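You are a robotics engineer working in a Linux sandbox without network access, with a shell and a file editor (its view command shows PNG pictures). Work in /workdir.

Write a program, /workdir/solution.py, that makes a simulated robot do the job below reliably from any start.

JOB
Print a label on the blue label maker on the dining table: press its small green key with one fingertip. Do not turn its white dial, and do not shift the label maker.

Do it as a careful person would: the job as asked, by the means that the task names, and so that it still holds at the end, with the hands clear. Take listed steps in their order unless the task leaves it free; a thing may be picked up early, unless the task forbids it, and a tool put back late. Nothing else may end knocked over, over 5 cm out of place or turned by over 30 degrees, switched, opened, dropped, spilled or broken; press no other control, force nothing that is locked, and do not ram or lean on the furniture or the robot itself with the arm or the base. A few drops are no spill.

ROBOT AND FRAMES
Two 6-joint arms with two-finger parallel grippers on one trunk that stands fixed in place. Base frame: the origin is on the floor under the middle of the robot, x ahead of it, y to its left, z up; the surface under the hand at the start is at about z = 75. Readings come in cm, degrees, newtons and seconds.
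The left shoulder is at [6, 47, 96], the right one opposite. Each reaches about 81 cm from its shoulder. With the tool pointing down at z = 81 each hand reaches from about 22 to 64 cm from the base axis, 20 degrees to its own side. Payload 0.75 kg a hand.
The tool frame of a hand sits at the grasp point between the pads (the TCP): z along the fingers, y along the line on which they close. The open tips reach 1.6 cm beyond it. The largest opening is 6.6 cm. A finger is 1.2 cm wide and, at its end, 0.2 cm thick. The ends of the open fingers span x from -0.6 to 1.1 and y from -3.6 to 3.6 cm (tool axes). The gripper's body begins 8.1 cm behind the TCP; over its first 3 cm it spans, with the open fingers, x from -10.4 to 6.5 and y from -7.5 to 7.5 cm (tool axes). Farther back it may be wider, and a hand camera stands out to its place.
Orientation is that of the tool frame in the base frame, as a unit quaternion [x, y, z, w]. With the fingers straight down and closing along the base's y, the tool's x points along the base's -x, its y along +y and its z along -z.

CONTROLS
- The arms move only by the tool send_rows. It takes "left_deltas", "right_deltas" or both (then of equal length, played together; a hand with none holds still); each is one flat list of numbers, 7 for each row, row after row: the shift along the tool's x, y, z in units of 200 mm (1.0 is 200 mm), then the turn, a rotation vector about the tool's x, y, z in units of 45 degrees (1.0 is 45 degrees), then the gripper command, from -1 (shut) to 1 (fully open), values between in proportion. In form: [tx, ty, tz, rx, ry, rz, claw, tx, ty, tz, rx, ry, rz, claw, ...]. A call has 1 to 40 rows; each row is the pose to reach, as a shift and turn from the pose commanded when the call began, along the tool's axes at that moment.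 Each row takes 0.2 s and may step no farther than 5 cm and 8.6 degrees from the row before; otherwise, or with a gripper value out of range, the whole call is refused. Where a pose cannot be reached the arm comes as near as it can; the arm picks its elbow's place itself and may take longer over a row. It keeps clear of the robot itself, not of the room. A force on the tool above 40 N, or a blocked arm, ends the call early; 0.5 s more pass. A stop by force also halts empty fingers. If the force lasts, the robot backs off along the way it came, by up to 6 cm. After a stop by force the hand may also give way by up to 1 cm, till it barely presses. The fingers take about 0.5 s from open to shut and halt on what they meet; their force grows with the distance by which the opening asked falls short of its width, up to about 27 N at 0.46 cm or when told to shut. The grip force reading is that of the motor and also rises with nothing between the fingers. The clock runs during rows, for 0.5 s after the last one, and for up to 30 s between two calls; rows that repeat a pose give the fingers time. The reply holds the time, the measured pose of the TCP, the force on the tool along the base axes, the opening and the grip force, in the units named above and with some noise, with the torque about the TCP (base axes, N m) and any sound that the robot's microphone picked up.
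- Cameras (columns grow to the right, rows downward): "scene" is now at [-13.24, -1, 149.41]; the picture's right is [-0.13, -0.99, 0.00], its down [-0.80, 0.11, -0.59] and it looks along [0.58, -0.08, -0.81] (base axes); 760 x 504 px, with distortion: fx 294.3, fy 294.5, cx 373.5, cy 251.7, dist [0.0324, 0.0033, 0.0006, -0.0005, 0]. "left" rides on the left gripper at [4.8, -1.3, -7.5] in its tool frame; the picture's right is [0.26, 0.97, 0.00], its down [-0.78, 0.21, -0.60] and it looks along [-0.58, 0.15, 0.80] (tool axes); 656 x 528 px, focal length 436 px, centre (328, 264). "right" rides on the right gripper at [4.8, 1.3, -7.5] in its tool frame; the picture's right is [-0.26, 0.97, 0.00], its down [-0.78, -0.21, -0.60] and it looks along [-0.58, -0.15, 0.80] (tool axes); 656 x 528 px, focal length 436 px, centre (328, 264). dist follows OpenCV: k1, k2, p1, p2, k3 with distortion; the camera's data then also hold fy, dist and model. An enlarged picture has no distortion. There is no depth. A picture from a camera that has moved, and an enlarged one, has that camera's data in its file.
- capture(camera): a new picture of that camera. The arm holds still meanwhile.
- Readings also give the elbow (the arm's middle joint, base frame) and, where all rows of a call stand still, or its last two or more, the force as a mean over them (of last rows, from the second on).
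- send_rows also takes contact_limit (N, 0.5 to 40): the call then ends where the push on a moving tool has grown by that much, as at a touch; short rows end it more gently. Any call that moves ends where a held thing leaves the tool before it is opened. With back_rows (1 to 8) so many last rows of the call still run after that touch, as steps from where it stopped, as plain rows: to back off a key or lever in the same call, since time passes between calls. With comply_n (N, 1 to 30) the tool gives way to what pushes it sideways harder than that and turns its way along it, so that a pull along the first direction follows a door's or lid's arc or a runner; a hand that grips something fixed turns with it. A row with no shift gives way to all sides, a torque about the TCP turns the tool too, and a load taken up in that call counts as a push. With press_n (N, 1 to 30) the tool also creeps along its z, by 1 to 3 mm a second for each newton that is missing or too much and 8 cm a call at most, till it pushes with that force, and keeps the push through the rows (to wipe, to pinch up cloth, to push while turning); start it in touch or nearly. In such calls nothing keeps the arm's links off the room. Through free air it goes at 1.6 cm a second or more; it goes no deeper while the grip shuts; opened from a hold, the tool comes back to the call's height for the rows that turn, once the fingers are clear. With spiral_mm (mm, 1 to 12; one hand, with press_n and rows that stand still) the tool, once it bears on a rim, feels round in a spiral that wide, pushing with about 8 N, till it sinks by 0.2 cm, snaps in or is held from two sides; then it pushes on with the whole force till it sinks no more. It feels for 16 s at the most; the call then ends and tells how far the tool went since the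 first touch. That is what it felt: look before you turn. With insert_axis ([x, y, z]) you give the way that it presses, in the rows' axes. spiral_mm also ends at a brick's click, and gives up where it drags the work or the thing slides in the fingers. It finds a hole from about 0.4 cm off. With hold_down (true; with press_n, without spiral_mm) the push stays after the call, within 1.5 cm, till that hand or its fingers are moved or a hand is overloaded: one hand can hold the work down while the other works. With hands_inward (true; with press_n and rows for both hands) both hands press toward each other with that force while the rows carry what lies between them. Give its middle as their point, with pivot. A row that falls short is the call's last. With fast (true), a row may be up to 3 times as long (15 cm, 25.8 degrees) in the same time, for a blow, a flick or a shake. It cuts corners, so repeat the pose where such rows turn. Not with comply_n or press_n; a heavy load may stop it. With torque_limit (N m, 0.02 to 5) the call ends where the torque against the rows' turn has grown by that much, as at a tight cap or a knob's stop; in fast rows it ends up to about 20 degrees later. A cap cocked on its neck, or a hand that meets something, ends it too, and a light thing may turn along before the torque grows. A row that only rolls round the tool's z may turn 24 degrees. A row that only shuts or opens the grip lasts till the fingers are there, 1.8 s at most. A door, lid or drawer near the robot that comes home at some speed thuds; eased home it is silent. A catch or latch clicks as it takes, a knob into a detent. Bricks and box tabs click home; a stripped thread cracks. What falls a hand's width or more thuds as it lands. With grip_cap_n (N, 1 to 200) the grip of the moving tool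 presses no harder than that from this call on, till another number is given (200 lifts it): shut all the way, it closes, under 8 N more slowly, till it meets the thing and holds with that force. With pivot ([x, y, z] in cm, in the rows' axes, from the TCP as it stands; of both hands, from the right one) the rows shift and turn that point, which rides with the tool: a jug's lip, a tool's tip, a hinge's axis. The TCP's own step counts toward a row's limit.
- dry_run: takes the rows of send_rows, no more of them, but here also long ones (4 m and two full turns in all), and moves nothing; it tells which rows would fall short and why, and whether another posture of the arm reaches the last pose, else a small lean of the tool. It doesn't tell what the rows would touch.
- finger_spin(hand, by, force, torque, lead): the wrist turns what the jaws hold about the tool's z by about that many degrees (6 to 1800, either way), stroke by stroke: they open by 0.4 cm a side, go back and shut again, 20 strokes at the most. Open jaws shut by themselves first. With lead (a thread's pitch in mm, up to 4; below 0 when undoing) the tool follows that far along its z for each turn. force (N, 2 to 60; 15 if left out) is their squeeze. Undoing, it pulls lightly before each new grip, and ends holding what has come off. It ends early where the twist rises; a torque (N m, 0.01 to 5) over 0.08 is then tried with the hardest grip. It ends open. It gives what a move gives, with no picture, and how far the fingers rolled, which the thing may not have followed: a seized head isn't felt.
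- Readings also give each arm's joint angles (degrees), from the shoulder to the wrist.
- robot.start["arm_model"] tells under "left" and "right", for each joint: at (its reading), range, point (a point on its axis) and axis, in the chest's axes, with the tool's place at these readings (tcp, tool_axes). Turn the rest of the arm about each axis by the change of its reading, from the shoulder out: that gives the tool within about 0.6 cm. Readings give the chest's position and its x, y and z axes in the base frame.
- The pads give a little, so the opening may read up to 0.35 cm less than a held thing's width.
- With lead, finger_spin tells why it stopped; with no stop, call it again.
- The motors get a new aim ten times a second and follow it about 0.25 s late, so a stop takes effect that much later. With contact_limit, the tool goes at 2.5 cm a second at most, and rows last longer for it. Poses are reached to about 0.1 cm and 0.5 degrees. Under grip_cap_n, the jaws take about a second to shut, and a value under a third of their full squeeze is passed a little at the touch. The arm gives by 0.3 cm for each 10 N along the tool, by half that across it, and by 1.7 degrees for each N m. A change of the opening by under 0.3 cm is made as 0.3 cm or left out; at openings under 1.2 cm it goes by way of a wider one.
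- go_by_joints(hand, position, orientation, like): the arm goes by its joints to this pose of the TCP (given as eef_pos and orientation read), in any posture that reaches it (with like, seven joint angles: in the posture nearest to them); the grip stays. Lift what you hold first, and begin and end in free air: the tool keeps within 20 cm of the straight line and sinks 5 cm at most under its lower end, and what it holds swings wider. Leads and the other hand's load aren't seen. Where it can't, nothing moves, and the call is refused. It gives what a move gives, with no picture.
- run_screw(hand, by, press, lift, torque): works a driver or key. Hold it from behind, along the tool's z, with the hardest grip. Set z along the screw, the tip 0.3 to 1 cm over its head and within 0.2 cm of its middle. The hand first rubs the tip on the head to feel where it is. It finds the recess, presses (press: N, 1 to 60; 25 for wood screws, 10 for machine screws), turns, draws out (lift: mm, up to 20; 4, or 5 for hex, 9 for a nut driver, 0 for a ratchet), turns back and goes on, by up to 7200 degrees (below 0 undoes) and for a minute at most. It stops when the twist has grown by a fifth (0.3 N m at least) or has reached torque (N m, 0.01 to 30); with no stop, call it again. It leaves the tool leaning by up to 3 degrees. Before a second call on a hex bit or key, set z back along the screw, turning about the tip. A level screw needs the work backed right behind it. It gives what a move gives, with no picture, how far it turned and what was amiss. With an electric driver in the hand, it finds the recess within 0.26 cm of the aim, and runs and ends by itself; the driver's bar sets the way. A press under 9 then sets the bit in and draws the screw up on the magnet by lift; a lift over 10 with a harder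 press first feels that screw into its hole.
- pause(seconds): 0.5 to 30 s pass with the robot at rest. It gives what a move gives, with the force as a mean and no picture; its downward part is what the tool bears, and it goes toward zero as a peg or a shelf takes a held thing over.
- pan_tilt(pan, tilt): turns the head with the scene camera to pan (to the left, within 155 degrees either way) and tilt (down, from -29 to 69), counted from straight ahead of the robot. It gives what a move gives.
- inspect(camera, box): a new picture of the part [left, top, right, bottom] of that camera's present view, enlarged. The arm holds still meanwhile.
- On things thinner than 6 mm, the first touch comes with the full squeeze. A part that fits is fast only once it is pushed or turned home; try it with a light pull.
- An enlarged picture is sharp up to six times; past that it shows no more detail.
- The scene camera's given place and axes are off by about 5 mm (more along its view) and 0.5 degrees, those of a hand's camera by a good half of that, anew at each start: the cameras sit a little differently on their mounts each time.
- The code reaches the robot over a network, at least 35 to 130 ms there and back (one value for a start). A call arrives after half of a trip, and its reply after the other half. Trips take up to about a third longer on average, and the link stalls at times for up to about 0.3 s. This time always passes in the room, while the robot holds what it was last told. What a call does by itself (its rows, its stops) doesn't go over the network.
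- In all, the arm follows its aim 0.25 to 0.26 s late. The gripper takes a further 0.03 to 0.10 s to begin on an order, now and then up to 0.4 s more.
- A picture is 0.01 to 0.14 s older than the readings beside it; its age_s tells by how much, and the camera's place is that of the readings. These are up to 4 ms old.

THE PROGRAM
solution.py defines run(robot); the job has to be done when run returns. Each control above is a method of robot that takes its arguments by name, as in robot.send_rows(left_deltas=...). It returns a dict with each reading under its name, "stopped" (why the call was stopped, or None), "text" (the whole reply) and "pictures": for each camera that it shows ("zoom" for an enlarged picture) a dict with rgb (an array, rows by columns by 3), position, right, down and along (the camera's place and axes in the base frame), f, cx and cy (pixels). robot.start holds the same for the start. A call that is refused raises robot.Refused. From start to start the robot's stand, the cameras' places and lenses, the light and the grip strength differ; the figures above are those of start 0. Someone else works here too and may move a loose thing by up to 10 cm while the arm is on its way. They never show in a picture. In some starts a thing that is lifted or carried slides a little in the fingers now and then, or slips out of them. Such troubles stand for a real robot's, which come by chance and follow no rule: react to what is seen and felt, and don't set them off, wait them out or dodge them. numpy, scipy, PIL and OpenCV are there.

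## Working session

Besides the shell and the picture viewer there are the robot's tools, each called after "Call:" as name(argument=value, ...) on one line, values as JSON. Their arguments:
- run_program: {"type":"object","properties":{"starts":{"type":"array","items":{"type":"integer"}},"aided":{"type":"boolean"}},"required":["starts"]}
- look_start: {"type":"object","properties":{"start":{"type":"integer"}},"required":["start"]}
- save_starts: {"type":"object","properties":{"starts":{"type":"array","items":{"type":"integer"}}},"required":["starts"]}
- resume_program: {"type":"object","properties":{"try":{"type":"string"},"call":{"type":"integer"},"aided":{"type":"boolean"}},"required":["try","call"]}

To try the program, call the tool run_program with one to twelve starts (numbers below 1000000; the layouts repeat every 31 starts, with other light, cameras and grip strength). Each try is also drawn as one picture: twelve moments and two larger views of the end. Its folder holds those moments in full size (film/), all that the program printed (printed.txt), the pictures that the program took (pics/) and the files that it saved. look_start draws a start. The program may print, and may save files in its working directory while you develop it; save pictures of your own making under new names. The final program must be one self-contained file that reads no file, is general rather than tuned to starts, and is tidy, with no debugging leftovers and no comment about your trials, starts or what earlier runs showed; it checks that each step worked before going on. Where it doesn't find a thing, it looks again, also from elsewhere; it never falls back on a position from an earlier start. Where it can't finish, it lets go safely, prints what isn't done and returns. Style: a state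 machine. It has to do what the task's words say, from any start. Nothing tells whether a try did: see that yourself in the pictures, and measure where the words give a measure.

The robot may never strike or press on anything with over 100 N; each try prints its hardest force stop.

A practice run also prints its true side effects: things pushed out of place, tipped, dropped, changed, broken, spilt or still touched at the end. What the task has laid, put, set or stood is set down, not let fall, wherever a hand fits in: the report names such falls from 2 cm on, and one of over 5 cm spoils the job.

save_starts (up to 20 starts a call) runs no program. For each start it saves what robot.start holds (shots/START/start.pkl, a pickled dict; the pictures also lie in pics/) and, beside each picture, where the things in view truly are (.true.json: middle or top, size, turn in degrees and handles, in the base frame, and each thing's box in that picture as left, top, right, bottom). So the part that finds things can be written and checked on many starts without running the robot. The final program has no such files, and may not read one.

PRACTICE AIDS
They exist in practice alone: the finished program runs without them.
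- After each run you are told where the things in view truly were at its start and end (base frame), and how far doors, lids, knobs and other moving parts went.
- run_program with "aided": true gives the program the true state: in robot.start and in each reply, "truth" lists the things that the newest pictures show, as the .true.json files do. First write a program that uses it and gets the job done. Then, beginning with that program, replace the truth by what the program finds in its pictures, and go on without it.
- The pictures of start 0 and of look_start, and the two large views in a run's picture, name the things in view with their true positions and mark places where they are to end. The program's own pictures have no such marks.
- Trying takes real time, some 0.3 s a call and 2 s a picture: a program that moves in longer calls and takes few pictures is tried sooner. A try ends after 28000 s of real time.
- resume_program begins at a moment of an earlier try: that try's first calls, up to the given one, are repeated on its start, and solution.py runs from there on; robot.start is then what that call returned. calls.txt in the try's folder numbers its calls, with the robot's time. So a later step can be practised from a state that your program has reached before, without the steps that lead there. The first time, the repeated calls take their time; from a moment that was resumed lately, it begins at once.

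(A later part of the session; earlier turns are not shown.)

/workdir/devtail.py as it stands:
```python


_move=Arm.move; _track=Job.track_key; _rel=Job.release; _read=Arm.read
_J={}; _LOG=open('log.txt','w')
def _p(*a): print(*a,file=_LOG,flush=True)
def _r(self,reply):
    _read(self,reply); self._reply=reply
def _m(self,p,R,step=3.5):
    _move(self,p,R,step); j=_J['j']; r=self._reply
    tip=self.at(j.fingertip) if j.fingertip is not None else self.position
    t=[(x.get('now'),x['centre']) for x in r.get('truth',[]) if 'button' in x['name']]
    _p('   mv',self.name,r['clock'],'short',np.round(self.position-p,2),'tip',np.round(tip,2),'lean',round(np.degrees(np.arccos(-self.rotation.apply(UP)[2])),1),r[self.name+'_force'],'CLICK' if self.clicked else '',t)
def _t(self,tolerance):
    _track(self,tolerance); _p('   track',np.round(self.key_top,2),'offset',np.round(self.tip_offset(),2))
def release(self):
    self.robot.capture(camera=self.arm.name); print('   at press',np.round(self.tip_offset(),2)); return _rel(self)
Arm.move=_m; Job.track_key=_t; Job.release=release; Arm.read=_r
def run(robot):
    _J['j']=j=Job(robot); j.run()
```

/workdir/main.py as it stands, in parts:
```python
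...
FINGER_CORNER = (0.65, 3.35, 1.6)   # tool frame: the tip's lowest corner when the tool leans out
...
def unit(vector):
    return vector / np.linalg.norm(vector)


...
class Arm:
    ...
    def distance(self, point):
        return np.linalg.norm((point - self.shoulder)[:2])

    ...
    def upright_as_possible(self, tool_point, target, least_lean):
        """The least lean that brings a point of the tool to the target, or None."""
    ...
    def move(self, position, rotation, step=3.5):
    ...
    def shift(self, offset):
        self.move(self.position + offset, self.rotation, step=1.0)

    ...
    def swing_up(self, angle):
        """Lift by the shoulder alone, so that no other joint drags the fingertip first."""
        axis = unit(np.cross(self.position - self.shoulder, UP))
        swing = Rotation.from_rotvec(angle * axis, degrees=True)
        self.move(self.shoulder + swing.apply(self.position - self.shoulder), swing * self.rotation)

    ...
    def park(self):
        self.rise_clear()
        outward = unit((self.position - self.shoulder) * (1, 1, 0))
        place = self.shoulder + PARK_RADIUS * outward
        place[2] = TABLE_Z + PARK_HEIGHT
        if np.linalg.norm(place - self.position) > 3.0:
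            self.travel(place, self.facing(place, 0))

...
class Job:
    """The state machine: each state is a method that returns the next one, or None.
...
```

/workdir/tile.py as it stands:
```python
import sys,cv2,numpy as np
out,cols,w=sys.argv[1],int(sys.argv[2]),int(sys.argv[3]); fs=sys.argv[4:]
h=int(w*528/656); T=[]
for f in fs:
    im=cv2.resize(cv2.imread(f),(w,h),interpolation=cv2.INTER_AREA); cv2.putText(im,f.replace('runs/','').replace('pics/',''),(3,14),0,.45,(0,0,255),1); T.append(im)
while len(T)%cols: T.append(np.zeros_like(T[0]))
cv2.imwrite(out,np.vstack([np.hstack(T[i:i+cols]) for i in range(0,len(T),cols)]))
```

Call:
run_program(starts=[2,6,4,7,17,23])

```text
start 2: the program ran to its end; ended at 28 s after 28 calls; force stops 0; side effects: none; picture: runs/006_start2/film.png
truly, at the start (base frame, cm): label maker print button middle [51.5, -0.5, 79.4], slid to -0.0 (shut 0.0, open 0.3); label word dial middle [56.5, 5.0, 80.3], turned to 0.0 degrees (shut 0.0, open 120.0); badge press lever middle [68.9, -17.0, 95.2], turned to -0.0 degrees (shut 0.0, open 78.0); label maker middle [53.0, 3.0, 77.0], turned -90.0 degrees; badge blank middle [55.0, -30.5, 75.4], turned -90.0 degrees; badge press middle [66.0, -17.0, 79.1], turned -90.0 degrees; badge blank middle [62.2, -30.5, 75.4], turned -90.0 degrees; rubber stamp middle [55.0, -41.0, 78.1], turned -90.0 degrees; badge blank middle [69.4, -30.5, 75.4], turned -90.0 degrees; ink pad middle [55.0, -49.0, 75.7], turned 0.0 degrees
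truly, at the end (base frame, cm): label maker print button middle [51.5, -0.5, 79.4], slid to -0.0 (shut 0.0, open 0.3); label word dial middle [56.5, 5.0, 80.3], turned to 0.0 degrees (shut 0.0, open 120.0); badge blank middle [55.0, -30.5, 75.4], turned -90.0 degrees; rubber stamp middle [55.0, -41.0, 78.1], turned -90.0 degrees; label maker middle [53.0, 3.0, 77.0], turned -90.0 degrees; badge press lever middle [68.9, -17.0, 95.2], turned to -0.0 degrees (shut 0.0, open 78.0)
truly, parts that move: label maker print button slides from 0 (shut) to 3 (open) mm: -0 at the start, -0 to 3 on the way, -0 at the end; label word dial turns from 0 (shut) to 120 (open) degrees: 0 at the start, 0 to 0 on the way, 0 at the end; badge press lever turns from 0 (shut) to 78 (open) degrees: -0 at the start, -0 to -0 on the way, -0 at the end
Key at [51.6 -0.6 79.7]; the right fingertip is 1.1 cm over it and 0.0 cm to the side.
Pressed; the key clicked, force reading 7.8 N.
   at press [ 0.13  0.1  -0.23]
A label of 15 cm2 has come out.
Done: the label is printed.

start 6: the program ran to its end; ended at 27 s after 27 calls; force stops 0; side effects: none; picture: runs/006_start6/film.png
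truly, at the start (base frame, cm): label maker print button middle [51.5, -0.5, 79.4], slid to -0.0 (shut 0.0, open 0.3); label word dial middle [56.5, 5.0, 80.3], turned to 0.0 degrees (shut 0.0, open 120.0); badge blank middle [55.0, -30.5, 75.4], turned -90.0 degrees; badge press lever middle [68.9, -17.0, 95.2], turned to -0.0 degrees (shut 0.0, open 78.0); badge blank middle [62.2, -30.5, 75.4], turned -90.0 degrees; rubber stamp middle [55.0, -41.0, 78.1], turned -90.0 degrees; badge press middle [66.0, -17.0, 79.1], turned -90.0 degrees; label maker middle [53.0, 3.0, 77.0], turned -90.0 degrees; badge blank middle [69.4, -30.5, 75.4], turned -90.0 degrees; ink pad middle [55.0, -49.0, 75.7], turned 0.0 degrees; greeting card middle [69.0, -45.0, 75.0], turned -90.0 degrees; paper offcut middle [77.0, -32.5, 75.4], turned 0.0 degrees; rechargeable battery middle [57.0, -56.0, 75.7], turned 90.0 degrees
truly, at the end (base frame, cm): label maker print button middle [51.5, -0.5, 79.4], slid to -0.0 (shut 0.0, open 0.3); label word dial middle [56.5, 5.0, 80.3], turned to 0.0 degrees (shut 0.0, open 120.0); badge blank middle [55.0, -30.5, 75.4], turned -90.0 degrees; label maker middle [53.0, 3.0, 77.0], turned -90.0 degrees; rubber stamp middle [55.0, -41.0, 78.1], turned -90.0 degrees; badge press lever middle [68.9, -17.0, 95.2], turned to -0.0 degrees (shut 0.0, open 78.0)
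truly, parts that move: label maker print button slides from 0 (shut) to 3 (open) mm: -0 at the start, -0 to 3 on the way, -0 at the end; label word dial turns from 0 (shut) to 120 (open) degrees: 0 at the start, 0 to 0 on the way, 0 at the end; badge press lever turns from 0 (shut) to 78 (open) degrees: -0 at the start, -0 to -0 on the way, -0 at the end
Key at [51.7 -1.1 79.6]; the right fingertip is 1.1 cm over it and 0.0 cm to the side.
Pressed; the key clicked, force reading 8.6 N.
   at press [ 0.09  0.05 -0.26]
A label of 15 cm2 has come out.
Done: the label is printed.

start 4: the program ran to its end; ended at 30 s after 30 calls; force stops 0; side effects: none; picture: runs/006_start4/film.png
truly, at the start (base frame, cm): label maker print button middle [51.5, 4.5, 79.4], slid to -0.0 (shut 0.0, open 0.3); label word dial middle [56.5, 10.0, 80.3], turned to 0.0 degrees (shut 0.0, open 120.0); label maker middle [53.0, 8.0, 77.0], turned -90.0 degrees; badge press lever middle [68.9, -12.0, 95.2], turned to -0.0 degrees (shut 0.0, open 78.0); badge blank middle [55.0, -25.5, 75.4], turned -90.0 degrees; rubber stamp middle [55.0, -36.0, 78.1], turned -90.0 degrees; badge blank middle [62.2, -25.5, 75.4], turned -90.0 degrees; badge press middle [66.0, -12.0, 79.1], turned -90.0 degrees
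truly, at the end (base frame, cm): label maker print button middle [51.5, 4.5, 79.4], slid to -0.0 (shut 0.0, open 0.3); label word dial middle [56.5, 10.0, 80.3], turned to 0.0 degrees (shut 0.0, open 120.0); badge blank middle [55.0, -25.5, 75.4], turned -90.0 degrees; rubber stamp middle [55.0, -36.0, 78.1], turned -90.0 degrees; label maker middle [53.0, 8.0, 77.0], turned -90.0 degrees; ink pad middle [55.0, -44.0, 75.7], turned 0.0 degrees; badge blank middle [62.2, -25.5, 75.4], turned -90.0 degrees; badge press lever middle [68.9, -12.0, 95.2], turned to -0.0 degrees (shut 0.0, open 78.0)
truly, parts that move: label maker print button slides from 0 (shut) to 3 (open) mm: -0 at the start, -0 to 3 on the way, -0 at the end; label word dial turns from 0 (shut) to 120 (open) degrees: 0 at the start, 0 to 0 on the way, 0 at the end; badge press lever turns from 0 (shut) to 78 (open) degrees: -0 at the start, -0 to -0 on the way, -0 at the end; crank lantern switch turns from 0 (shut) to 44 (open) degrees: -0 at the start, -0 to -0 on the way, -0 at the end
The label maker is off the middle of the view; following it.
Key at [51.3  3.6 80.2]; the left fingertip is 1.0 cm over it and 0.1 cm to the side.
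Pressed; the key clicked, force reading 8.1 N.
   at press [ 0.25 -0.16 -0.45]
A label of 14 cm2 has come out.
Done: the label is printed.

start 7: the program ran to its end; ended at 26 s after 26 calls; force stops 0; side effects: none; picture: runs/006_start7/film.png
truly, at the start (base frame, cm): label maker print button middle [56.5, 4.5, 79.4], slid to -0.0 (shut 0.0, open 0.3); label word dial middle [61.5, 10.0, 80.3], turned to 0.0 degrees (shut 0.0, open 120.0); label maker middle [58.0, 8.0, 77.0], turned -90.0 degrees; badge blank middle [60.0, -25.5, 75.4], turned -90.0 degrees; badge press lever middle [73.9, -12.0, 95.2], turned to -0.0 degrees (shut 0.0, open 78.0); rubber stamp middle [60.0, -36.0, 78.1], turned -90.0 degrees; badge blank middle [67.2, -25.5, 75.4], turned -90.0 degrees; badge press middle [71.0, -12.0, 79.1], turned -90.0 degrees
truly, at the end (base frame, cm): label maker print button middle [56.6, 4.4, 79.4], slid to -0.0 (shut 0.0, open 0.3); label word dial middle [61.6, 9.9, 80.3], turned to 0.0 degrees (shut 0.0, open 120.0); label maker middle [58.1, 7.9, 77.0], turned -90.0 degrees; badge blank middle [60.0, -25.5, 75.4], turned -90.0 degrees; rubber stamp middle [60.0, -36.0, 78.1], turned -90.0 degrees
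truly, parts that move: label maker print button slides from 0 (shut) to 3 (open) mm: -0 at the start, -0 to 2.9 on the way, -0 at the end; label word dial turns from 0 (shut) to 120 (open) degrees: 0 at the start, 0 to 0 on the way, 0 at the end; badge press lever turns from 0 (shut) to 78 (open) degrees: -0 at the start, -0 to -0 on the way, -0 at the end; crank lantern switch turns from 0 (shut) to 44 (open) degrees: -0 at the start, -0 to -0 on the way, -0 at the end
Key at [56.8  4.8 79.4]; the left fingertip is 1.2 cm over it and 0.1 cm to the side.
Pressed; the key clicked, force reading 8.1 N.
   at press [ 0.2  -0.15 -0.22]
A label of 14 cm2 has come out.
Done: the label is printed.

start 17: the program ran to its end; ended at 27 s after 29 calls; force stops 0; side effects: none; picture: runs/006_start17/film.png
truly, at the start (base frame, cm): label maker print button middle [56.5, 9.5, 79.4], slid to -0.0 (shut 0.0, open 0.3); label word dial middle [61.5, 15.0, 80.3], turned to 0.0 degrees (shut 0.0, open 120.0); label maker middle [58.0, 13.0, 77.0], turned -90.0 degrees; badge blank middle [60.0, -20.5, 75.4], turned -90.0 degrees; badge press lever middle [73.9, -7.0, 95.2], turned to -0.0 degrees (shut 0.0, open 78.0); rubber stamp middle [60.0, -31.0, 78.1], turned -90.0 degrees; badge blank middle [67.2, -20.5, 75.4], turned -90.0 degrees; badge press middle [71.0, -7.0, 79.1], turned -90.0 degrees
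truly, at the end (base frame, cm): label maker print button middle [56.6, 9.5, 79.4], slid to -0.0 (shut 0.0, open 0.3); label word dial middle [61.6, 15.0, 80.3], turned to 0.0 degrees (shut 0.0, open 120.0); label maker middle [58.1, 13.0, 77.0], turned -90.0 degrees; badge blank middle [60.0, -20.5, 75.4], turned -90.0 degrees; rubber stamp middle [60.0, -31.0, 78.1], turned -90.0 degrees
truly, parts that move: label maker print button slides from 0 (shut) to 3 (open) mm: -0 at the start, -0 to 3 on the way, -0 at the end; label word dial turns from 0 (shut) to 120 (open) degrees: 0 at the start, 0 to 0 on the way, 0 at the end; badge press lever turns from 0 (shut) to 78 (open) degrees: -0 at the start, -0 to -0 on the way, -0 at the end; crank lantern switch turns from 0 (shut) to 44 (open) degrees: -0 at the start, -0 to -0 on the way, -0 at the end
Key at [56.3  9.2 79.9]; the left fingertip is 1.0 cm over it and 0.1 cm to the side.
Pressed; the key clicked, force reading 10.4 N.
   at press [ 0.27 -0.17 -0.32]
A label of 15 cm2 has come out.
Done: the label is printed.

start 23: the program ran to its end; ended at 30 s after 30 calls; force stops 0; side effects: none; picture: runs/006_start23/film.png
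truly, at the start (base frame, cm): label maker print button middle [56.5, 4.5, 79.4], slid to -0.0 (shut 0.0, open 0.3); label word dial middle [61.5, 10.0, 80.3], turned to 0.0 degrees (shut 0.0, open 120.0); label maker middle [58.0, 8.0, 77.0], turned -90.0 degrees; badge blank middle [60.0, -25.5, 75.4], turned -90.0 degrees; badge press lever middle [73.9, -12.0, 95.2], turned to -0.0 degrees (shut 0.0, open 78.0); rubber stamp middle [60.0, -36.0, 78.1], turned -90.0 degrees
truly, at the end (base frame, cm): label maker print button middle [56.5, 4.5, 79.4], slid to -0.0 (shut 0.0, open 0.3); label word dial middle [61.5, 10.0, 80.3], turned to 0.0 degrees (shut 0.0, open 120.0); label maker middle [58.0, 8.0, 77.0], turned -90.0 degrees; badge blank middle [60.0, -25.5, 75.4], turned -90.0 degrees; rubber stamp middle [60.0, -36.0, 78.1], turned -90.0 degrees
truly, parts that move: label maker print button slides from 0 (shut) to 3 (open) mm: -0 at the start, -0 to 3 on the way, -0 at the end; label word dial turns from 0 (shut) to 120 (open) degrees: 0 at the start, 0 to 0 on the way, 0 at the end; badge press lever turns from 0 (shut) to 78 (open) degrees: -0 at the start, -0 to -0 on the way, -0 at the end; crank lantern switch turns from 0 (shut) to 44 (open) degrees: -0 at the start, -0 to -0 on the way, -0 at the end
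The label maker is off the middle of the view; following it.
Key at [56.3  3.5 80.1]; the left fingertip is 1.0 cm over it and 0.3 cm to the side.
Pressed; the key clicked, force reading 9.0 N.
   at press [ 0.17 -0.1  -0.23]
A label of 15 cm2 has come out.
Done: the label is printed.
```

```bash
cd /workdir; cat > pv.sh <<'E'
# press + verify pictures of a run
R=$1; F=""; G=""
for d in $(ls -d runs/${R}_* | sort -t t -k3 -n); do L=$(ls $d/pics/*_left.png $d/pics/*_right.png | grep -v 000_ | sort); F="$F $(echo "$L" | tail -2 | head -1)"; G="$G $(echo "$L" | tail -1)"; done
python tile.py t.png ${2:-6} ${3:-320} $F $G
E
bash pv.sh 006 6 330; cat runs/006_start7/log.txt | cut -c1-140
```

```text
   mv right 3.0 short [ 0.15  0.15 -0.19] tip [ 25.6  -21.43 100.81] lean 0.3 [8.6, 11.7, 4.3]  []
   mv left 5.4 short [0.03 0.27 0.38] tip [44.65 13.26 93.92] lean 0.3 [-17.2, 16.0, -4.5]  []
   mv left 7.5 short [ 0.16 -0.34  0.46] tip [52.87  7.03 84.45] lean 30.3 [3.0, -2.6, 6.4]  []
   track [56.78  4.85 79.39] offset [-3.72  2.02  5.06]
   mv left 9.2 short [-0.39  0.05 -0.51] tip [54.46  6.06 81.95] lean 30.2 [-16.8, 16.3, 0.5]  []
   track [56.73  4.86 79.42] offset [-2.07  1.04  2.53]
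   mv left 10.7 short [ 0.1  -0.06 -0.05] tip [56.32  5.15 81.13] lean 30.2 [-18.9, 17.4, 2.2]  []
   track [56.75  4.83 79.46] offset [-0.24  0.17  1.67]
   mv left 11.5 short [-0.04  0.05  0.07] tip [56.52  5.03 80.63] lean 30.2 [-20.8, 17.6, 2.0]  []
   track [56.8   4.83 79.45] offset [-0.09  0.04  1.18]
   mv left 12.4 short [-0.02  0.06 -0.03] tip [56.54  5.09 80.41] lean 29.8 [-17.9, 15.5, 3.1]  []
   mv left 13.2 short [-0.05  0.09 -0.04] tip [56.53  5.12 80.17] lean 29.7 [-19.4, 16.5, 3.1]  []
   mv left 13.9 short [0.   0.01 0.03] tip [56.58  5.06 80.  ] lean 29.7 [-18.6, 17.3, 4.0]  []
   mv left 14.7 short [ 0.    0.04 -0.09] tip [56.6   5.06 79.71] lean 29.5 [-18.8, 16.1, 4.1]  []
   mv left 15.5 short [ 0.   -0.03  0.09] tip [56.6   5.02 79.6 ] lean 29.6 [-18.4, 17.0, 5.6]  []
   mv left 16.3 short [ 0.11 -0.09  0.18] tip [56.72  4.92 79.57] lean 29.9 [-8.9, 7.4, 4.8]  []
   mv left 17.1 short [-0.01  0.03  0.13] tip [56.71  4.95 79.5 ] lean 29.9 [-18.0, 15.9, 5.5]  []
   mv left 17.8 short [ 0.09 -0.11  0.22] tip [56.81  4.83 79.52] lean 30.3 [-5.5, 5.3, 6.9]  []
   mv left 18.6 short [0.   0.01 0.01] tip [56.81  4.85 79.34] lean 30.1 [-17.8, 17.5, 6.8] CLICK []
   mv left 19.4 short [ 0.   -0.01  0.09] tip [56.81  4.84 79.23] lean 30.1 [-17.5, 16.7, 8.1] CLICK []
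   mv left 21.1 short [-0.29  0.24 -3.62] tip [57.7   4.01 84.94] lean 35.4 [15.6, -14.4, -4.6] CLICK []
   mv left 23.3 short [ 0.02 -0.21  0.47] tip [47.96 16.24 92.38] lean 1.2 [7.6, -6.3, -3.9] CLICK []
   mv left 26.1 short [0.26 0.03 0.65] tip [ 32.48  29.49 100.03] lean 1.1 [11.7, -9.7, 1.3] CLICK []
```

View /workdir/t.png

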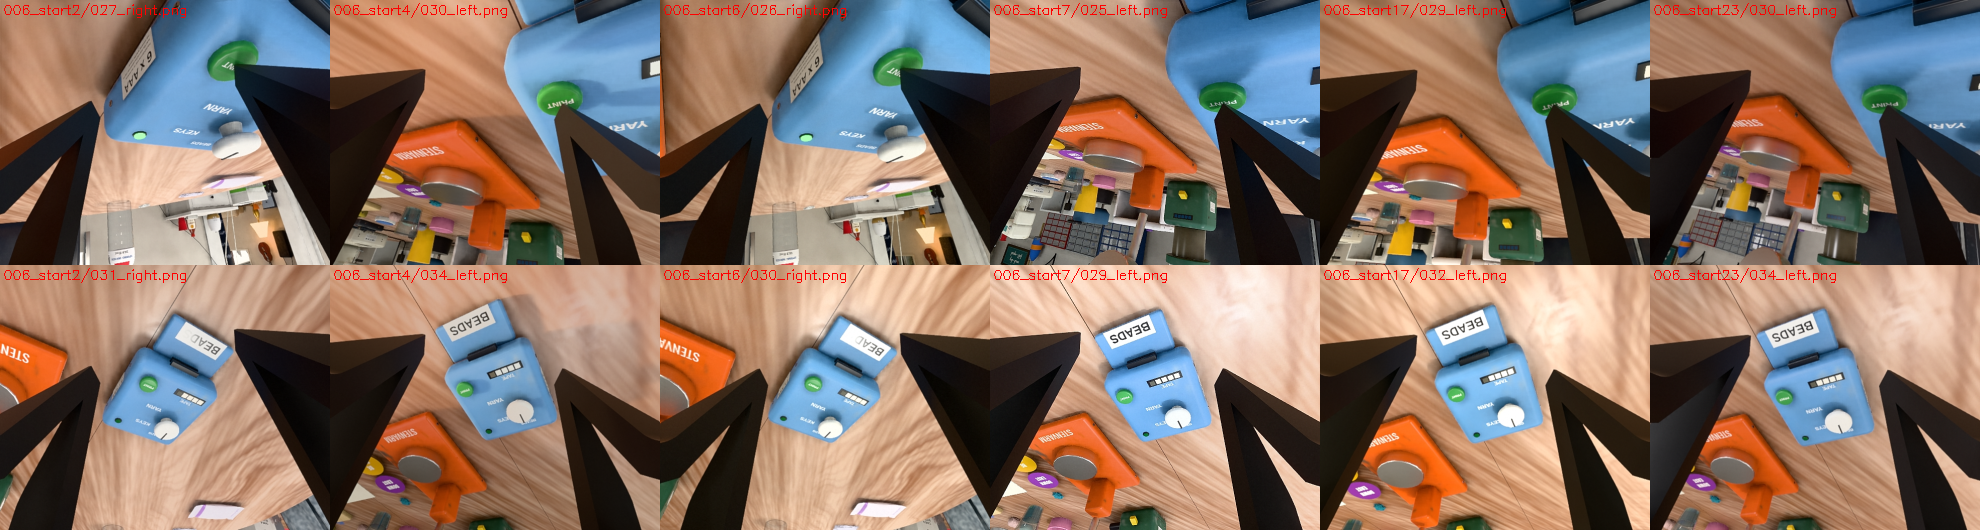

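View /workdir/runs/006_start2/film.png

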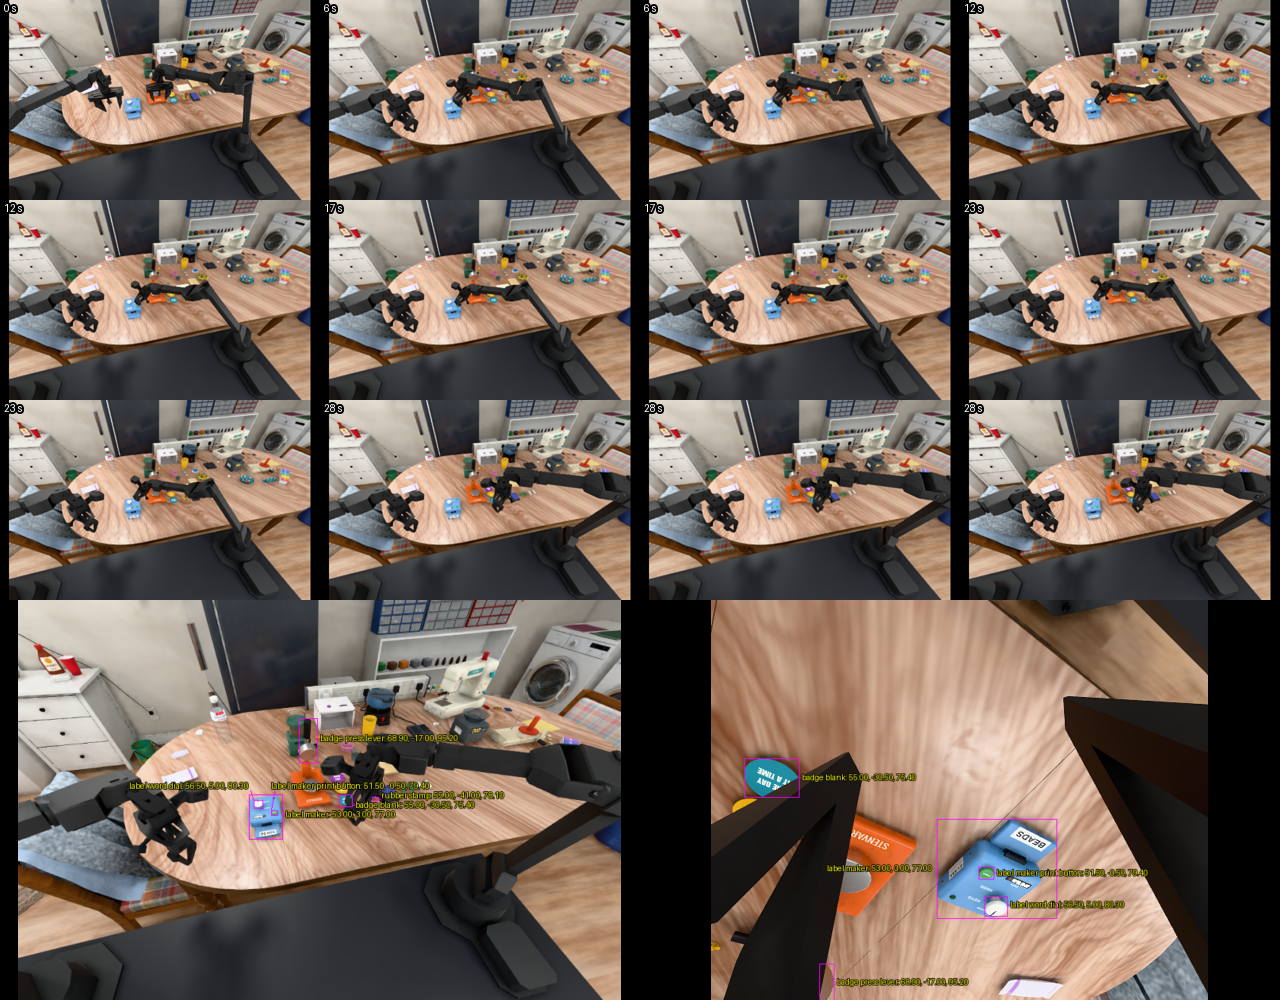

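```bash
cd /workdir; cat > zoomp.py <<'E'
import sys,glob,cv2,numpy as np
T=[]
for d in sorted(glob.glob(f'runs/{sys.argv[1]}_*'),key=lambda p:int(p.split('start')[1])):
    L=sorted(f for f in glob.glob(d+'/pics/*.png') if f.endswith(('left.png','right.png')) and '000_' not in f)
    f=L[-2]; im=cv2.imread(f); y=205 if 'left' in f else 130
    t=cv2.resize(im[y-65:y+65,385:545],None,fx=2,fy=2,interpolation=cv2.INTER_CUBIC)
    t=(255*(t/255.)**0.75).astype(np.uint8); cv2.putText(t,d[9:],(3,14),0,.5,(0,0,255),1); T.append(t)
while len(T)%6: T.append(np.zeros_like(T[0]))
cv2.imwrite('t.png',np.vstack([np.hstack(T[i:i+6]) for i in range(0,len(T),6)]))
E
python zoomp.py 006
```

```text
(no output)
```

View /workdir/t.png

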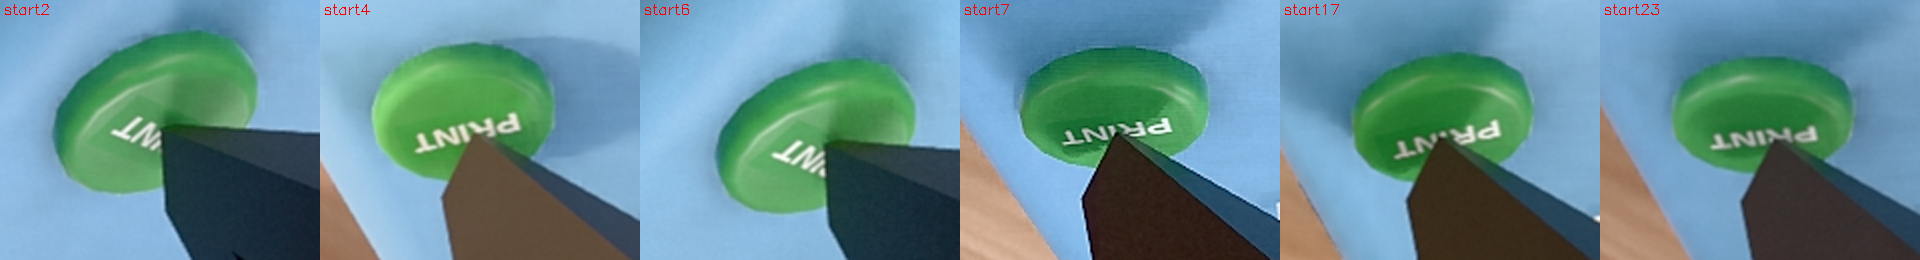

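```bash
cd /workdir; cat > devpush.py <<'E'

def run(robot):
    _J['j']=j=Job(robot)
    T={t['name']:t for t in robot.start['truth']}
    c=np.array(T['label maker']['centre']); lay=(round(c[0]),round(c[1]))
    a,d={(58,8):((-5.5,0),(11,0)),(53,8):((3,-7.5),(0,11)),(58,13):((-5.5,4.5),(8,-1)),(53,3):((3,7.5),(0,-7))}[lay]
    L,R=j.arms; R.park()
    p=c+[a[0],a[1],0.7]; q=p+[d[0],d[1],0]
    tip=np.multiply(FINGER_CORNER,(1,-1 if lay==(53,3) else 1,1))
    far=p if L.distance(p)>L.distance(q) else q
    rot=L.upright_as_possible(tip,far,15)
    for t in (p+[0,0,9],p+[0,0,3],p+[0,0,1],p): L.move(t-rot.apply(tip),rot,2)
    for k in np.linspace(0,1,6)[1:]: L.move(p+k*(q-p)-rot.apply(tip),rot,1)
    L.shift(-1.5*unit(q-p)); L.swing_up(10); L.park()
    r=robot.capture(camera='scene'); print('after shove',[(t['name'],t['centre'],t.get('yaw'),t.get('now')) for t in r['truth'] if 'label' in t['name']])
    _p('--- job'); j.run()
E
cat main.py devtail.py devpush.py > solution.py
```

```text
(no output)
```

Call:
run_program(starts=[0,1,2,3], aided=true)

```text
start 0: the program ran to its end; ended at 50 s after 43 calls; force stops 0; side effects: labeler was pushed out of place; picture: runs/007_start0/film.png
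truly, at the start (base frame, cm): label maker print button middle [51.5, 4.5, 79.4], slid to -0.0 (shut 0.0, open 0.3); label word dial middle [56.5, 10.0, 80.3], turned to 0.0 degrees (shut 0.0, open 120.0); label maker middle [53.0, 8.0, 77.0], turned -90.0 degrees; badge press lever middle [68.9, -12.0, 95.2], turned to -0.0 degrees (shut 0.0, open 78.0); badge blank middle [55.0, -25.5, 75.4], turned -90.0 degrees; badge press middle [66.0, -12.0, 79.1], turned -90.0 degrees; rubber stamp middle [55.0, -36.0, 78.1], turned -90.0 degrees; badge blank middle [62.2, -25.5, 75.4], turned -90.0 degrees
truly, at the end (base frame, cm): label maker print button middle [51.3, 15.6, 79.4], slid to -0.0 (shut 0.0, open 0.3); label word dial middle [56.0, 21.4, 80.3], turned to 0.0 degrees (shut 0.0, open 120.0); label maker middle [52.6, 19.1, 77.0], turned -87.0 degrees; badge blank middle [55.0, -25.5, 75.4], turned -90.0 degrees; rubber stamp middle [55.0, -36.0, 78.1], turned -90.0 degrees; badge press lever middle [68.9, -12.0, 95.2], turned to -0.0 degrees (shut 0.0, open 78.0); badge blank middle [62.2, -25.5, 75.4], turned -90.0 degrees; ink pad middle [55.0, -44.0, 75.7], turned 0.0 degrees
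truly, parts that move: label maker print button slides from 0 (shut) to 3 (open) mm: -0 at the start, -0 to 3 on the way, -0 at the end; label word dial turns from 0 (shut) to 120 (open) degrees: 0 at the start, 0 to 0 on the way, 0 at the end; badge press lever turns from 0 (shut) to 78 (open) degrees: -0 at the start, -0 to -0 on the way, -0 at the end; crank lantern switch turns from 0 (shut) to 44 (open) degrees: -0 at the start, -0 to -0 on the way, -0 at the end; lantern crank turns from 0 (shut) to 360 (open) degrees: -0 at the start, -0 to -0 on the way, -0 at the end
after shove [('label maker print button', [51.3, 15.6, 79.4], None, -0.0), ('label word dial', [56.0, 21.4, 80.3], None, 0.0), ('label maker', [52.6, 19.2, 77.0], -87.0, None)]
The label maker is off the middle of the view; following it.
Key at [51.5 15.4 79.7]; the left fingertip is 1.3 cm over it and 0.1 cm to the side.
Pressed; the key clicked, force reading 9.2 N.
   at press [ 0.23 -0.14 -0.31]
A label of 14 cm2 has come out.
Done: the label is printed.

start 1: the program ran to its end; ended at 48 s after 42 calls; force stops 0; side effects: labeler was pushed out of place; picture: runs/007_start1/film.png
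truly, at the start (base frame, cm): label maker print button middle [56.5, 9.5, 79.4], slid to -0.0 (shut 0.0, open 0.3); label word dial middle [61.5, 15.0, 80.3], turned to 0.0 degrees (shut 0.0, open 120.0); label maker middle [58.0, 13.0, 77.0], turned -90.0 degrees; badge blank middle [60.0, -20.5, 75.4], turned -90.0 degrees; rubber stamp middle [60.0, -31.0, 78.1], turned -90.0 degrees; badge press lever middle [73.9, -7.0, 95.2], turned to -0.0 degrees (shut 0.0, open 78.0); badge blank middle [67.2, -20.5, 75.4], turned -90.0 degrees
truly, at the end (base frame, cm): label maker print button middle [61.7, 8.4, 79.4], slid to -0.0 (shut 0.0, open 0.3); label word dial middle [68.0, 12.3, 80.3], turned to 0.0 degrees (shut 0.0, open 120.0); badge blank middle [60.0, -20.5, 75.4], turned -90.0 degrees; rubber stamp middle [60.0, -31.0, 78.1], turned -90.0 degrees
truly, parts that move: label maker print button slides from 0 (shut) to 3 (open) mm: -0 at the start, -0 to 3 on the way, -0 at the end; label word dial turns from 0 (shut) to 120 (open) degrees: 0 at the start, 0 to 0 on the way, 0 at the end; badge press lever turns from 0 (shut) to 78 (open) degrees: -0 at the start, -0 to -0 on the way, -0 at the end; crank lantern switch turns from 0 (shut) to 44 (open) degrees: -0 at the start, -0 to -0 on the way, -0 at the end
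after shove [('label maker print button', [61.7, 8.5, 79.4], None, -0.0), ('label word dial', [68.0, 12.3, 80.3], None, 0.0)]
The label maker is off the middle of the view; following it.
Key at [61.9  8.5 79.7]; the left fingertip is 1.2 cm over it and 0.1 cm to the side.
Pressed; the key clicked, force reading 7.9 N.
   at press [ 0.03  0.01 -0.18]
A label of 14 cm2 has come out.
Done: the label is printed.

start 2: the program ran to its end; ended at 51 s after 43 calls; force stops 0; side effects: labeler was pushed out of place; picture: runs/007_start2/film.png
truly, at the start (base frame, cm): label maker print button middle [51.5, -0.5, 79.4], slid to -0.0 (shut 0.0, open 0.3); label word dial middle [56.5, 5.0, 80.3], turned to 0.0 degrees (shut 0.0, open 120.0); badge press lever middle [68.9, -17.0, 95.2], turned to -0.0 degrees (shut 0.0, open 78.0); label maker middle [53.0, 3.0, 77.0], turned -90.0 degrees; badge blank middle [55.0, -30.5, 75.4], turned -90.0 degrees; badge press middle [66.0, -17.0, 79.1], turned -90.0 degrees; badge blank middle [62.2, -30.5, 75.4], turned -90.0 degrees; rubber stamp middle [55.0, -41.0, 78.1], turned -90.0 degrees; badge blank middle [69.4, -30.5, 75.4], turned -90.0 degrees; ink pad middle [55.0, -49.0, 75.7], turned 0.0 degrees
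truly, at the end (base frame, cm): label maker print button middle [50.3, -5.4, 79.4], slid to -0.0 (shut 0.0, open 0.3); label word dial middle [56.2, -0.8, 80.3], turned to 0.0 degrees (shut 0.0, open 120.0); badge blank middle [55.0, -30.5, 75.4], turned -90.0 degrees; rubber stamp middle [55.0, -41.0, 78.1], turned -90.0 degrees; label maker middle [52.4, -2.2, 77.0], turned -100.0 degrees; badge press lever middle [68.9, -17.0, 95.2], turned to -0.0 degrees (shut 0.0, open 78.0); badge blank middle [62.2, -30.5, 75.4], turned -90.0 degrees
truly, parts that move: label maker print button slides from 0 (shut) to 3 (open) mm: -0 at the start, -0 to 3 on the way, -0 at the end; label word dial turns from 0 (shut) to 120 (open) degrees: 0 at the start, 0 to 0 on the way, 0 at the end; badge press lever turns from 0 (shut) to 78 (open) degrees: -0 at the start, -0 to -0 on the way, -0 at the end; crank lantern switch turns from 0 (shut) to 44 (open) degrees: -0 at the start, -0 to -0 on the way, -0 at the end
after shove [('label maker print button', [50.3, -5.4, 79.4], None, -0.0), ('label word dial', [56.2, -0.8, 80.3], None, 0.0), ('label maker', [52.4, -2.2, 77.0], -100.0, None)]
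The label maker is off the middle of the view; following it.
Key at [50.4 -5.5 79.8]; the right fingertip is 1.0 cm over it and 0.0 cm to the side.
Pressed; the key clicked, force reading 8.4 N.
   at press [ 0.12  0.01 -0.35]
A label of 15 cm2 has come out.
Done: the label is printed.

start 3: the program ran to its end; ended at 59 s after 47 calls; force stops 3, the hardest at 40 N; side effects: labeler was pushed out of place; picture: runs/007_start3/film.png
truly, at the start (base frame, cm): label maker print button middle [56.5, 4.5, 79.4], slid to -0.0 (shut 0.0, open 0.3); label word dial middle [61.5, 10.0, 80.3], turned to 0.0 degrees (shut 0.0, open 120.0); badge blank middle [60.0, -25.5, 75.4], turned -90.0 degrees; label maker middle [58.0, 8.0, 77.0], turned -90.0 degrees; badge press lever middle [73.9, -12.0, 95.2], turned to -0.0 degrees (shut 0.0, open 78.0); rubber stamp middle [60.0, -36.0, 78.1], turned -90.0 degrees; badge blank middle [67.2, -25.5, 75.4], turned -90.0 degrees; badge press middle [71.0, -12.0, 79.1], turned -90.0 degrees; badge blank middle [74.4, -25.5, 75.4], turned -90.0 degrees; ink pad middle [60.0, -44.0, 75.7], turned 0.0 degrees
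truly, at the end (base frame, cm): label maker print button middle [66.6, 3.8, 79.4], slid to -0.0 (shut 0.0, open 0.3); label word dial middle [72.1, 8.7, 80.3], turned to 0.0 degrees (shut 0.0, open 120.0); badge blank middle [60.0, -25.5, 75.4], turned -90.0 degrees; rubber stamp middle [60.0, -36.0, 78.1], turned -90.0 degrees
truly, parts that move: label maker print button slides from 0 (shut) to 3 (open) mm: -0 at the start, -0 to 3 on the way, -0 at the end; label word dial turns from 0 (shut) to 120 (open) degrees: 0 at the start, 0 to 0 on the way, 0 at the end; badge press lever turns from 0 (shut) to 78 (open) degrees: -0 at the start, -0 to -0 on the way, -0 at the end; crank lantern switch turns from 0 (shut) to 44 (open) degrees: -0 at the start, -0 to -0 on the way, -0 at the end; lantern crank turns from 0 (shut) to 360 (open) degrees: -0 at the start, -0 to -0 on the way, -0 at the end
after shove [('label maker print button', [66.5, 3.8, 79.4], None, -0.0), ('label word dial', [72.1, 8.7, 80.3], None, 0.0)]
The label maker is off the middle of the view; following it.
Key at [66.2  3.3 80.2]; the left fingertip is 1.1 cm over it and 0.1 cm to the side.
Pressed; the key clicked, force reading 8.7 N.
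   at press [ 0.03  0.   -0.29]
release: the left arm was stopped: stopped in row 5 (left hand): the force on the tool passed its limit at 40 N (the readings are from after the stop); the commanded pose is now the measured one.
search: the left arm was stopped: stopped in row 4 (left hand): the force on the tool passed its limit at 40 N (the readings are from after the stop); the commanded pose is now the measured one.
search: the left arm was stopped: stopped in row 4 (left hand): the force on the tool passed its limit at 40 N (the readings are from after the stop); the commanded pose is now the measured one.
A label of 16 cm2 has come out.
Done: the label is printed.
```

```bash
cd /workdir; sed -n '/--- job/,$p' runs/007_start3/log.txt | cut -c1-135 | (head -12; echo ...; tail -9); tail -16 runs/007_start3/calls.txt
```

```text
--- job
   mv left 26.4 short [-0.25  0.34  0.61] tip [45.93 12.63 94.23] lean 0.3 [-18.4, 18.4, -5.2]  [(-0.0, [66.5, 3.8, 79.4])]
   mv left 28.1 short [-0.3  -0.13 -0.24] tip [55.01 12.23 89.51] lean 15.1 [-20.1, 14.5, -1.0]  [(-0.0, [66.5, 3.8, 79.4])]
   mv left 30.1 short [0.6  0.09 0.5 ] tip [62.89  5.98 84.39] lean 46.8 [1.4, -0.3, 4.9]  [(-0.0, [66.5, 3.8, 79.4])]
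   track [66.35  3.08 80.31] offset [-3.26  2.76  4.08]
   mv left 31.8 short [-0.15  0.18 -0.5 ] tip [64.04  4.36 82.29] lean 46.6 [-22.4, 20.0, 2.9]  [(-0.0, [66.5, 3.8, 79.4])]
   track [66.24  3.14 80.25] offset [-2.    1.07  2.04]
   mv left 33.1 short [ 0.02 -0.29  0.01] tip [65.7   3.18 81.91] lean 46.6 [-27.8, 23.2, 2.9]  [(-0.0, [66.5, 3.8, 79.4])]
   track [66.3   3.25 80.23] offset [-0.4  -0.21  1.68]
   mv left 34.1 short [-0.2  -0.05 -0.06] tip [65.9   3.34 81.26] lean 46.3 [-27.0, 21.5, 4.5]  [(-0.0, [66.5, 3.8, 79.4])]
   track [66.23  3.27 80.2 ] offset [-0.13 -0.08  1.06]
   mv left 35.0 short [ 0.01  0.   -0.01] tip [65.99  3.39 81.06] lean 46.5 [-27.1, 21.7, 4.1]  [(-0.0, [66.5, 3.8, 79.4])]
...
32 38.9 s send_rows
33 39.7 s send_rows
34 40.5 s send_rows
35 41.2 s send_rows
36 42.0 s send_rows
37 42.8 s send_rows
38 42.9 s capture
39 44.3 s send_rows
40 45.6 s send_rows
41 46.8 s send_rows
42 51.4 s send_rows
43 52.6 s pan_tilt
44 52.7 s capture
45 55.9 s send_rows
46 56.0 s capture
47 59.2 s send_rows
```

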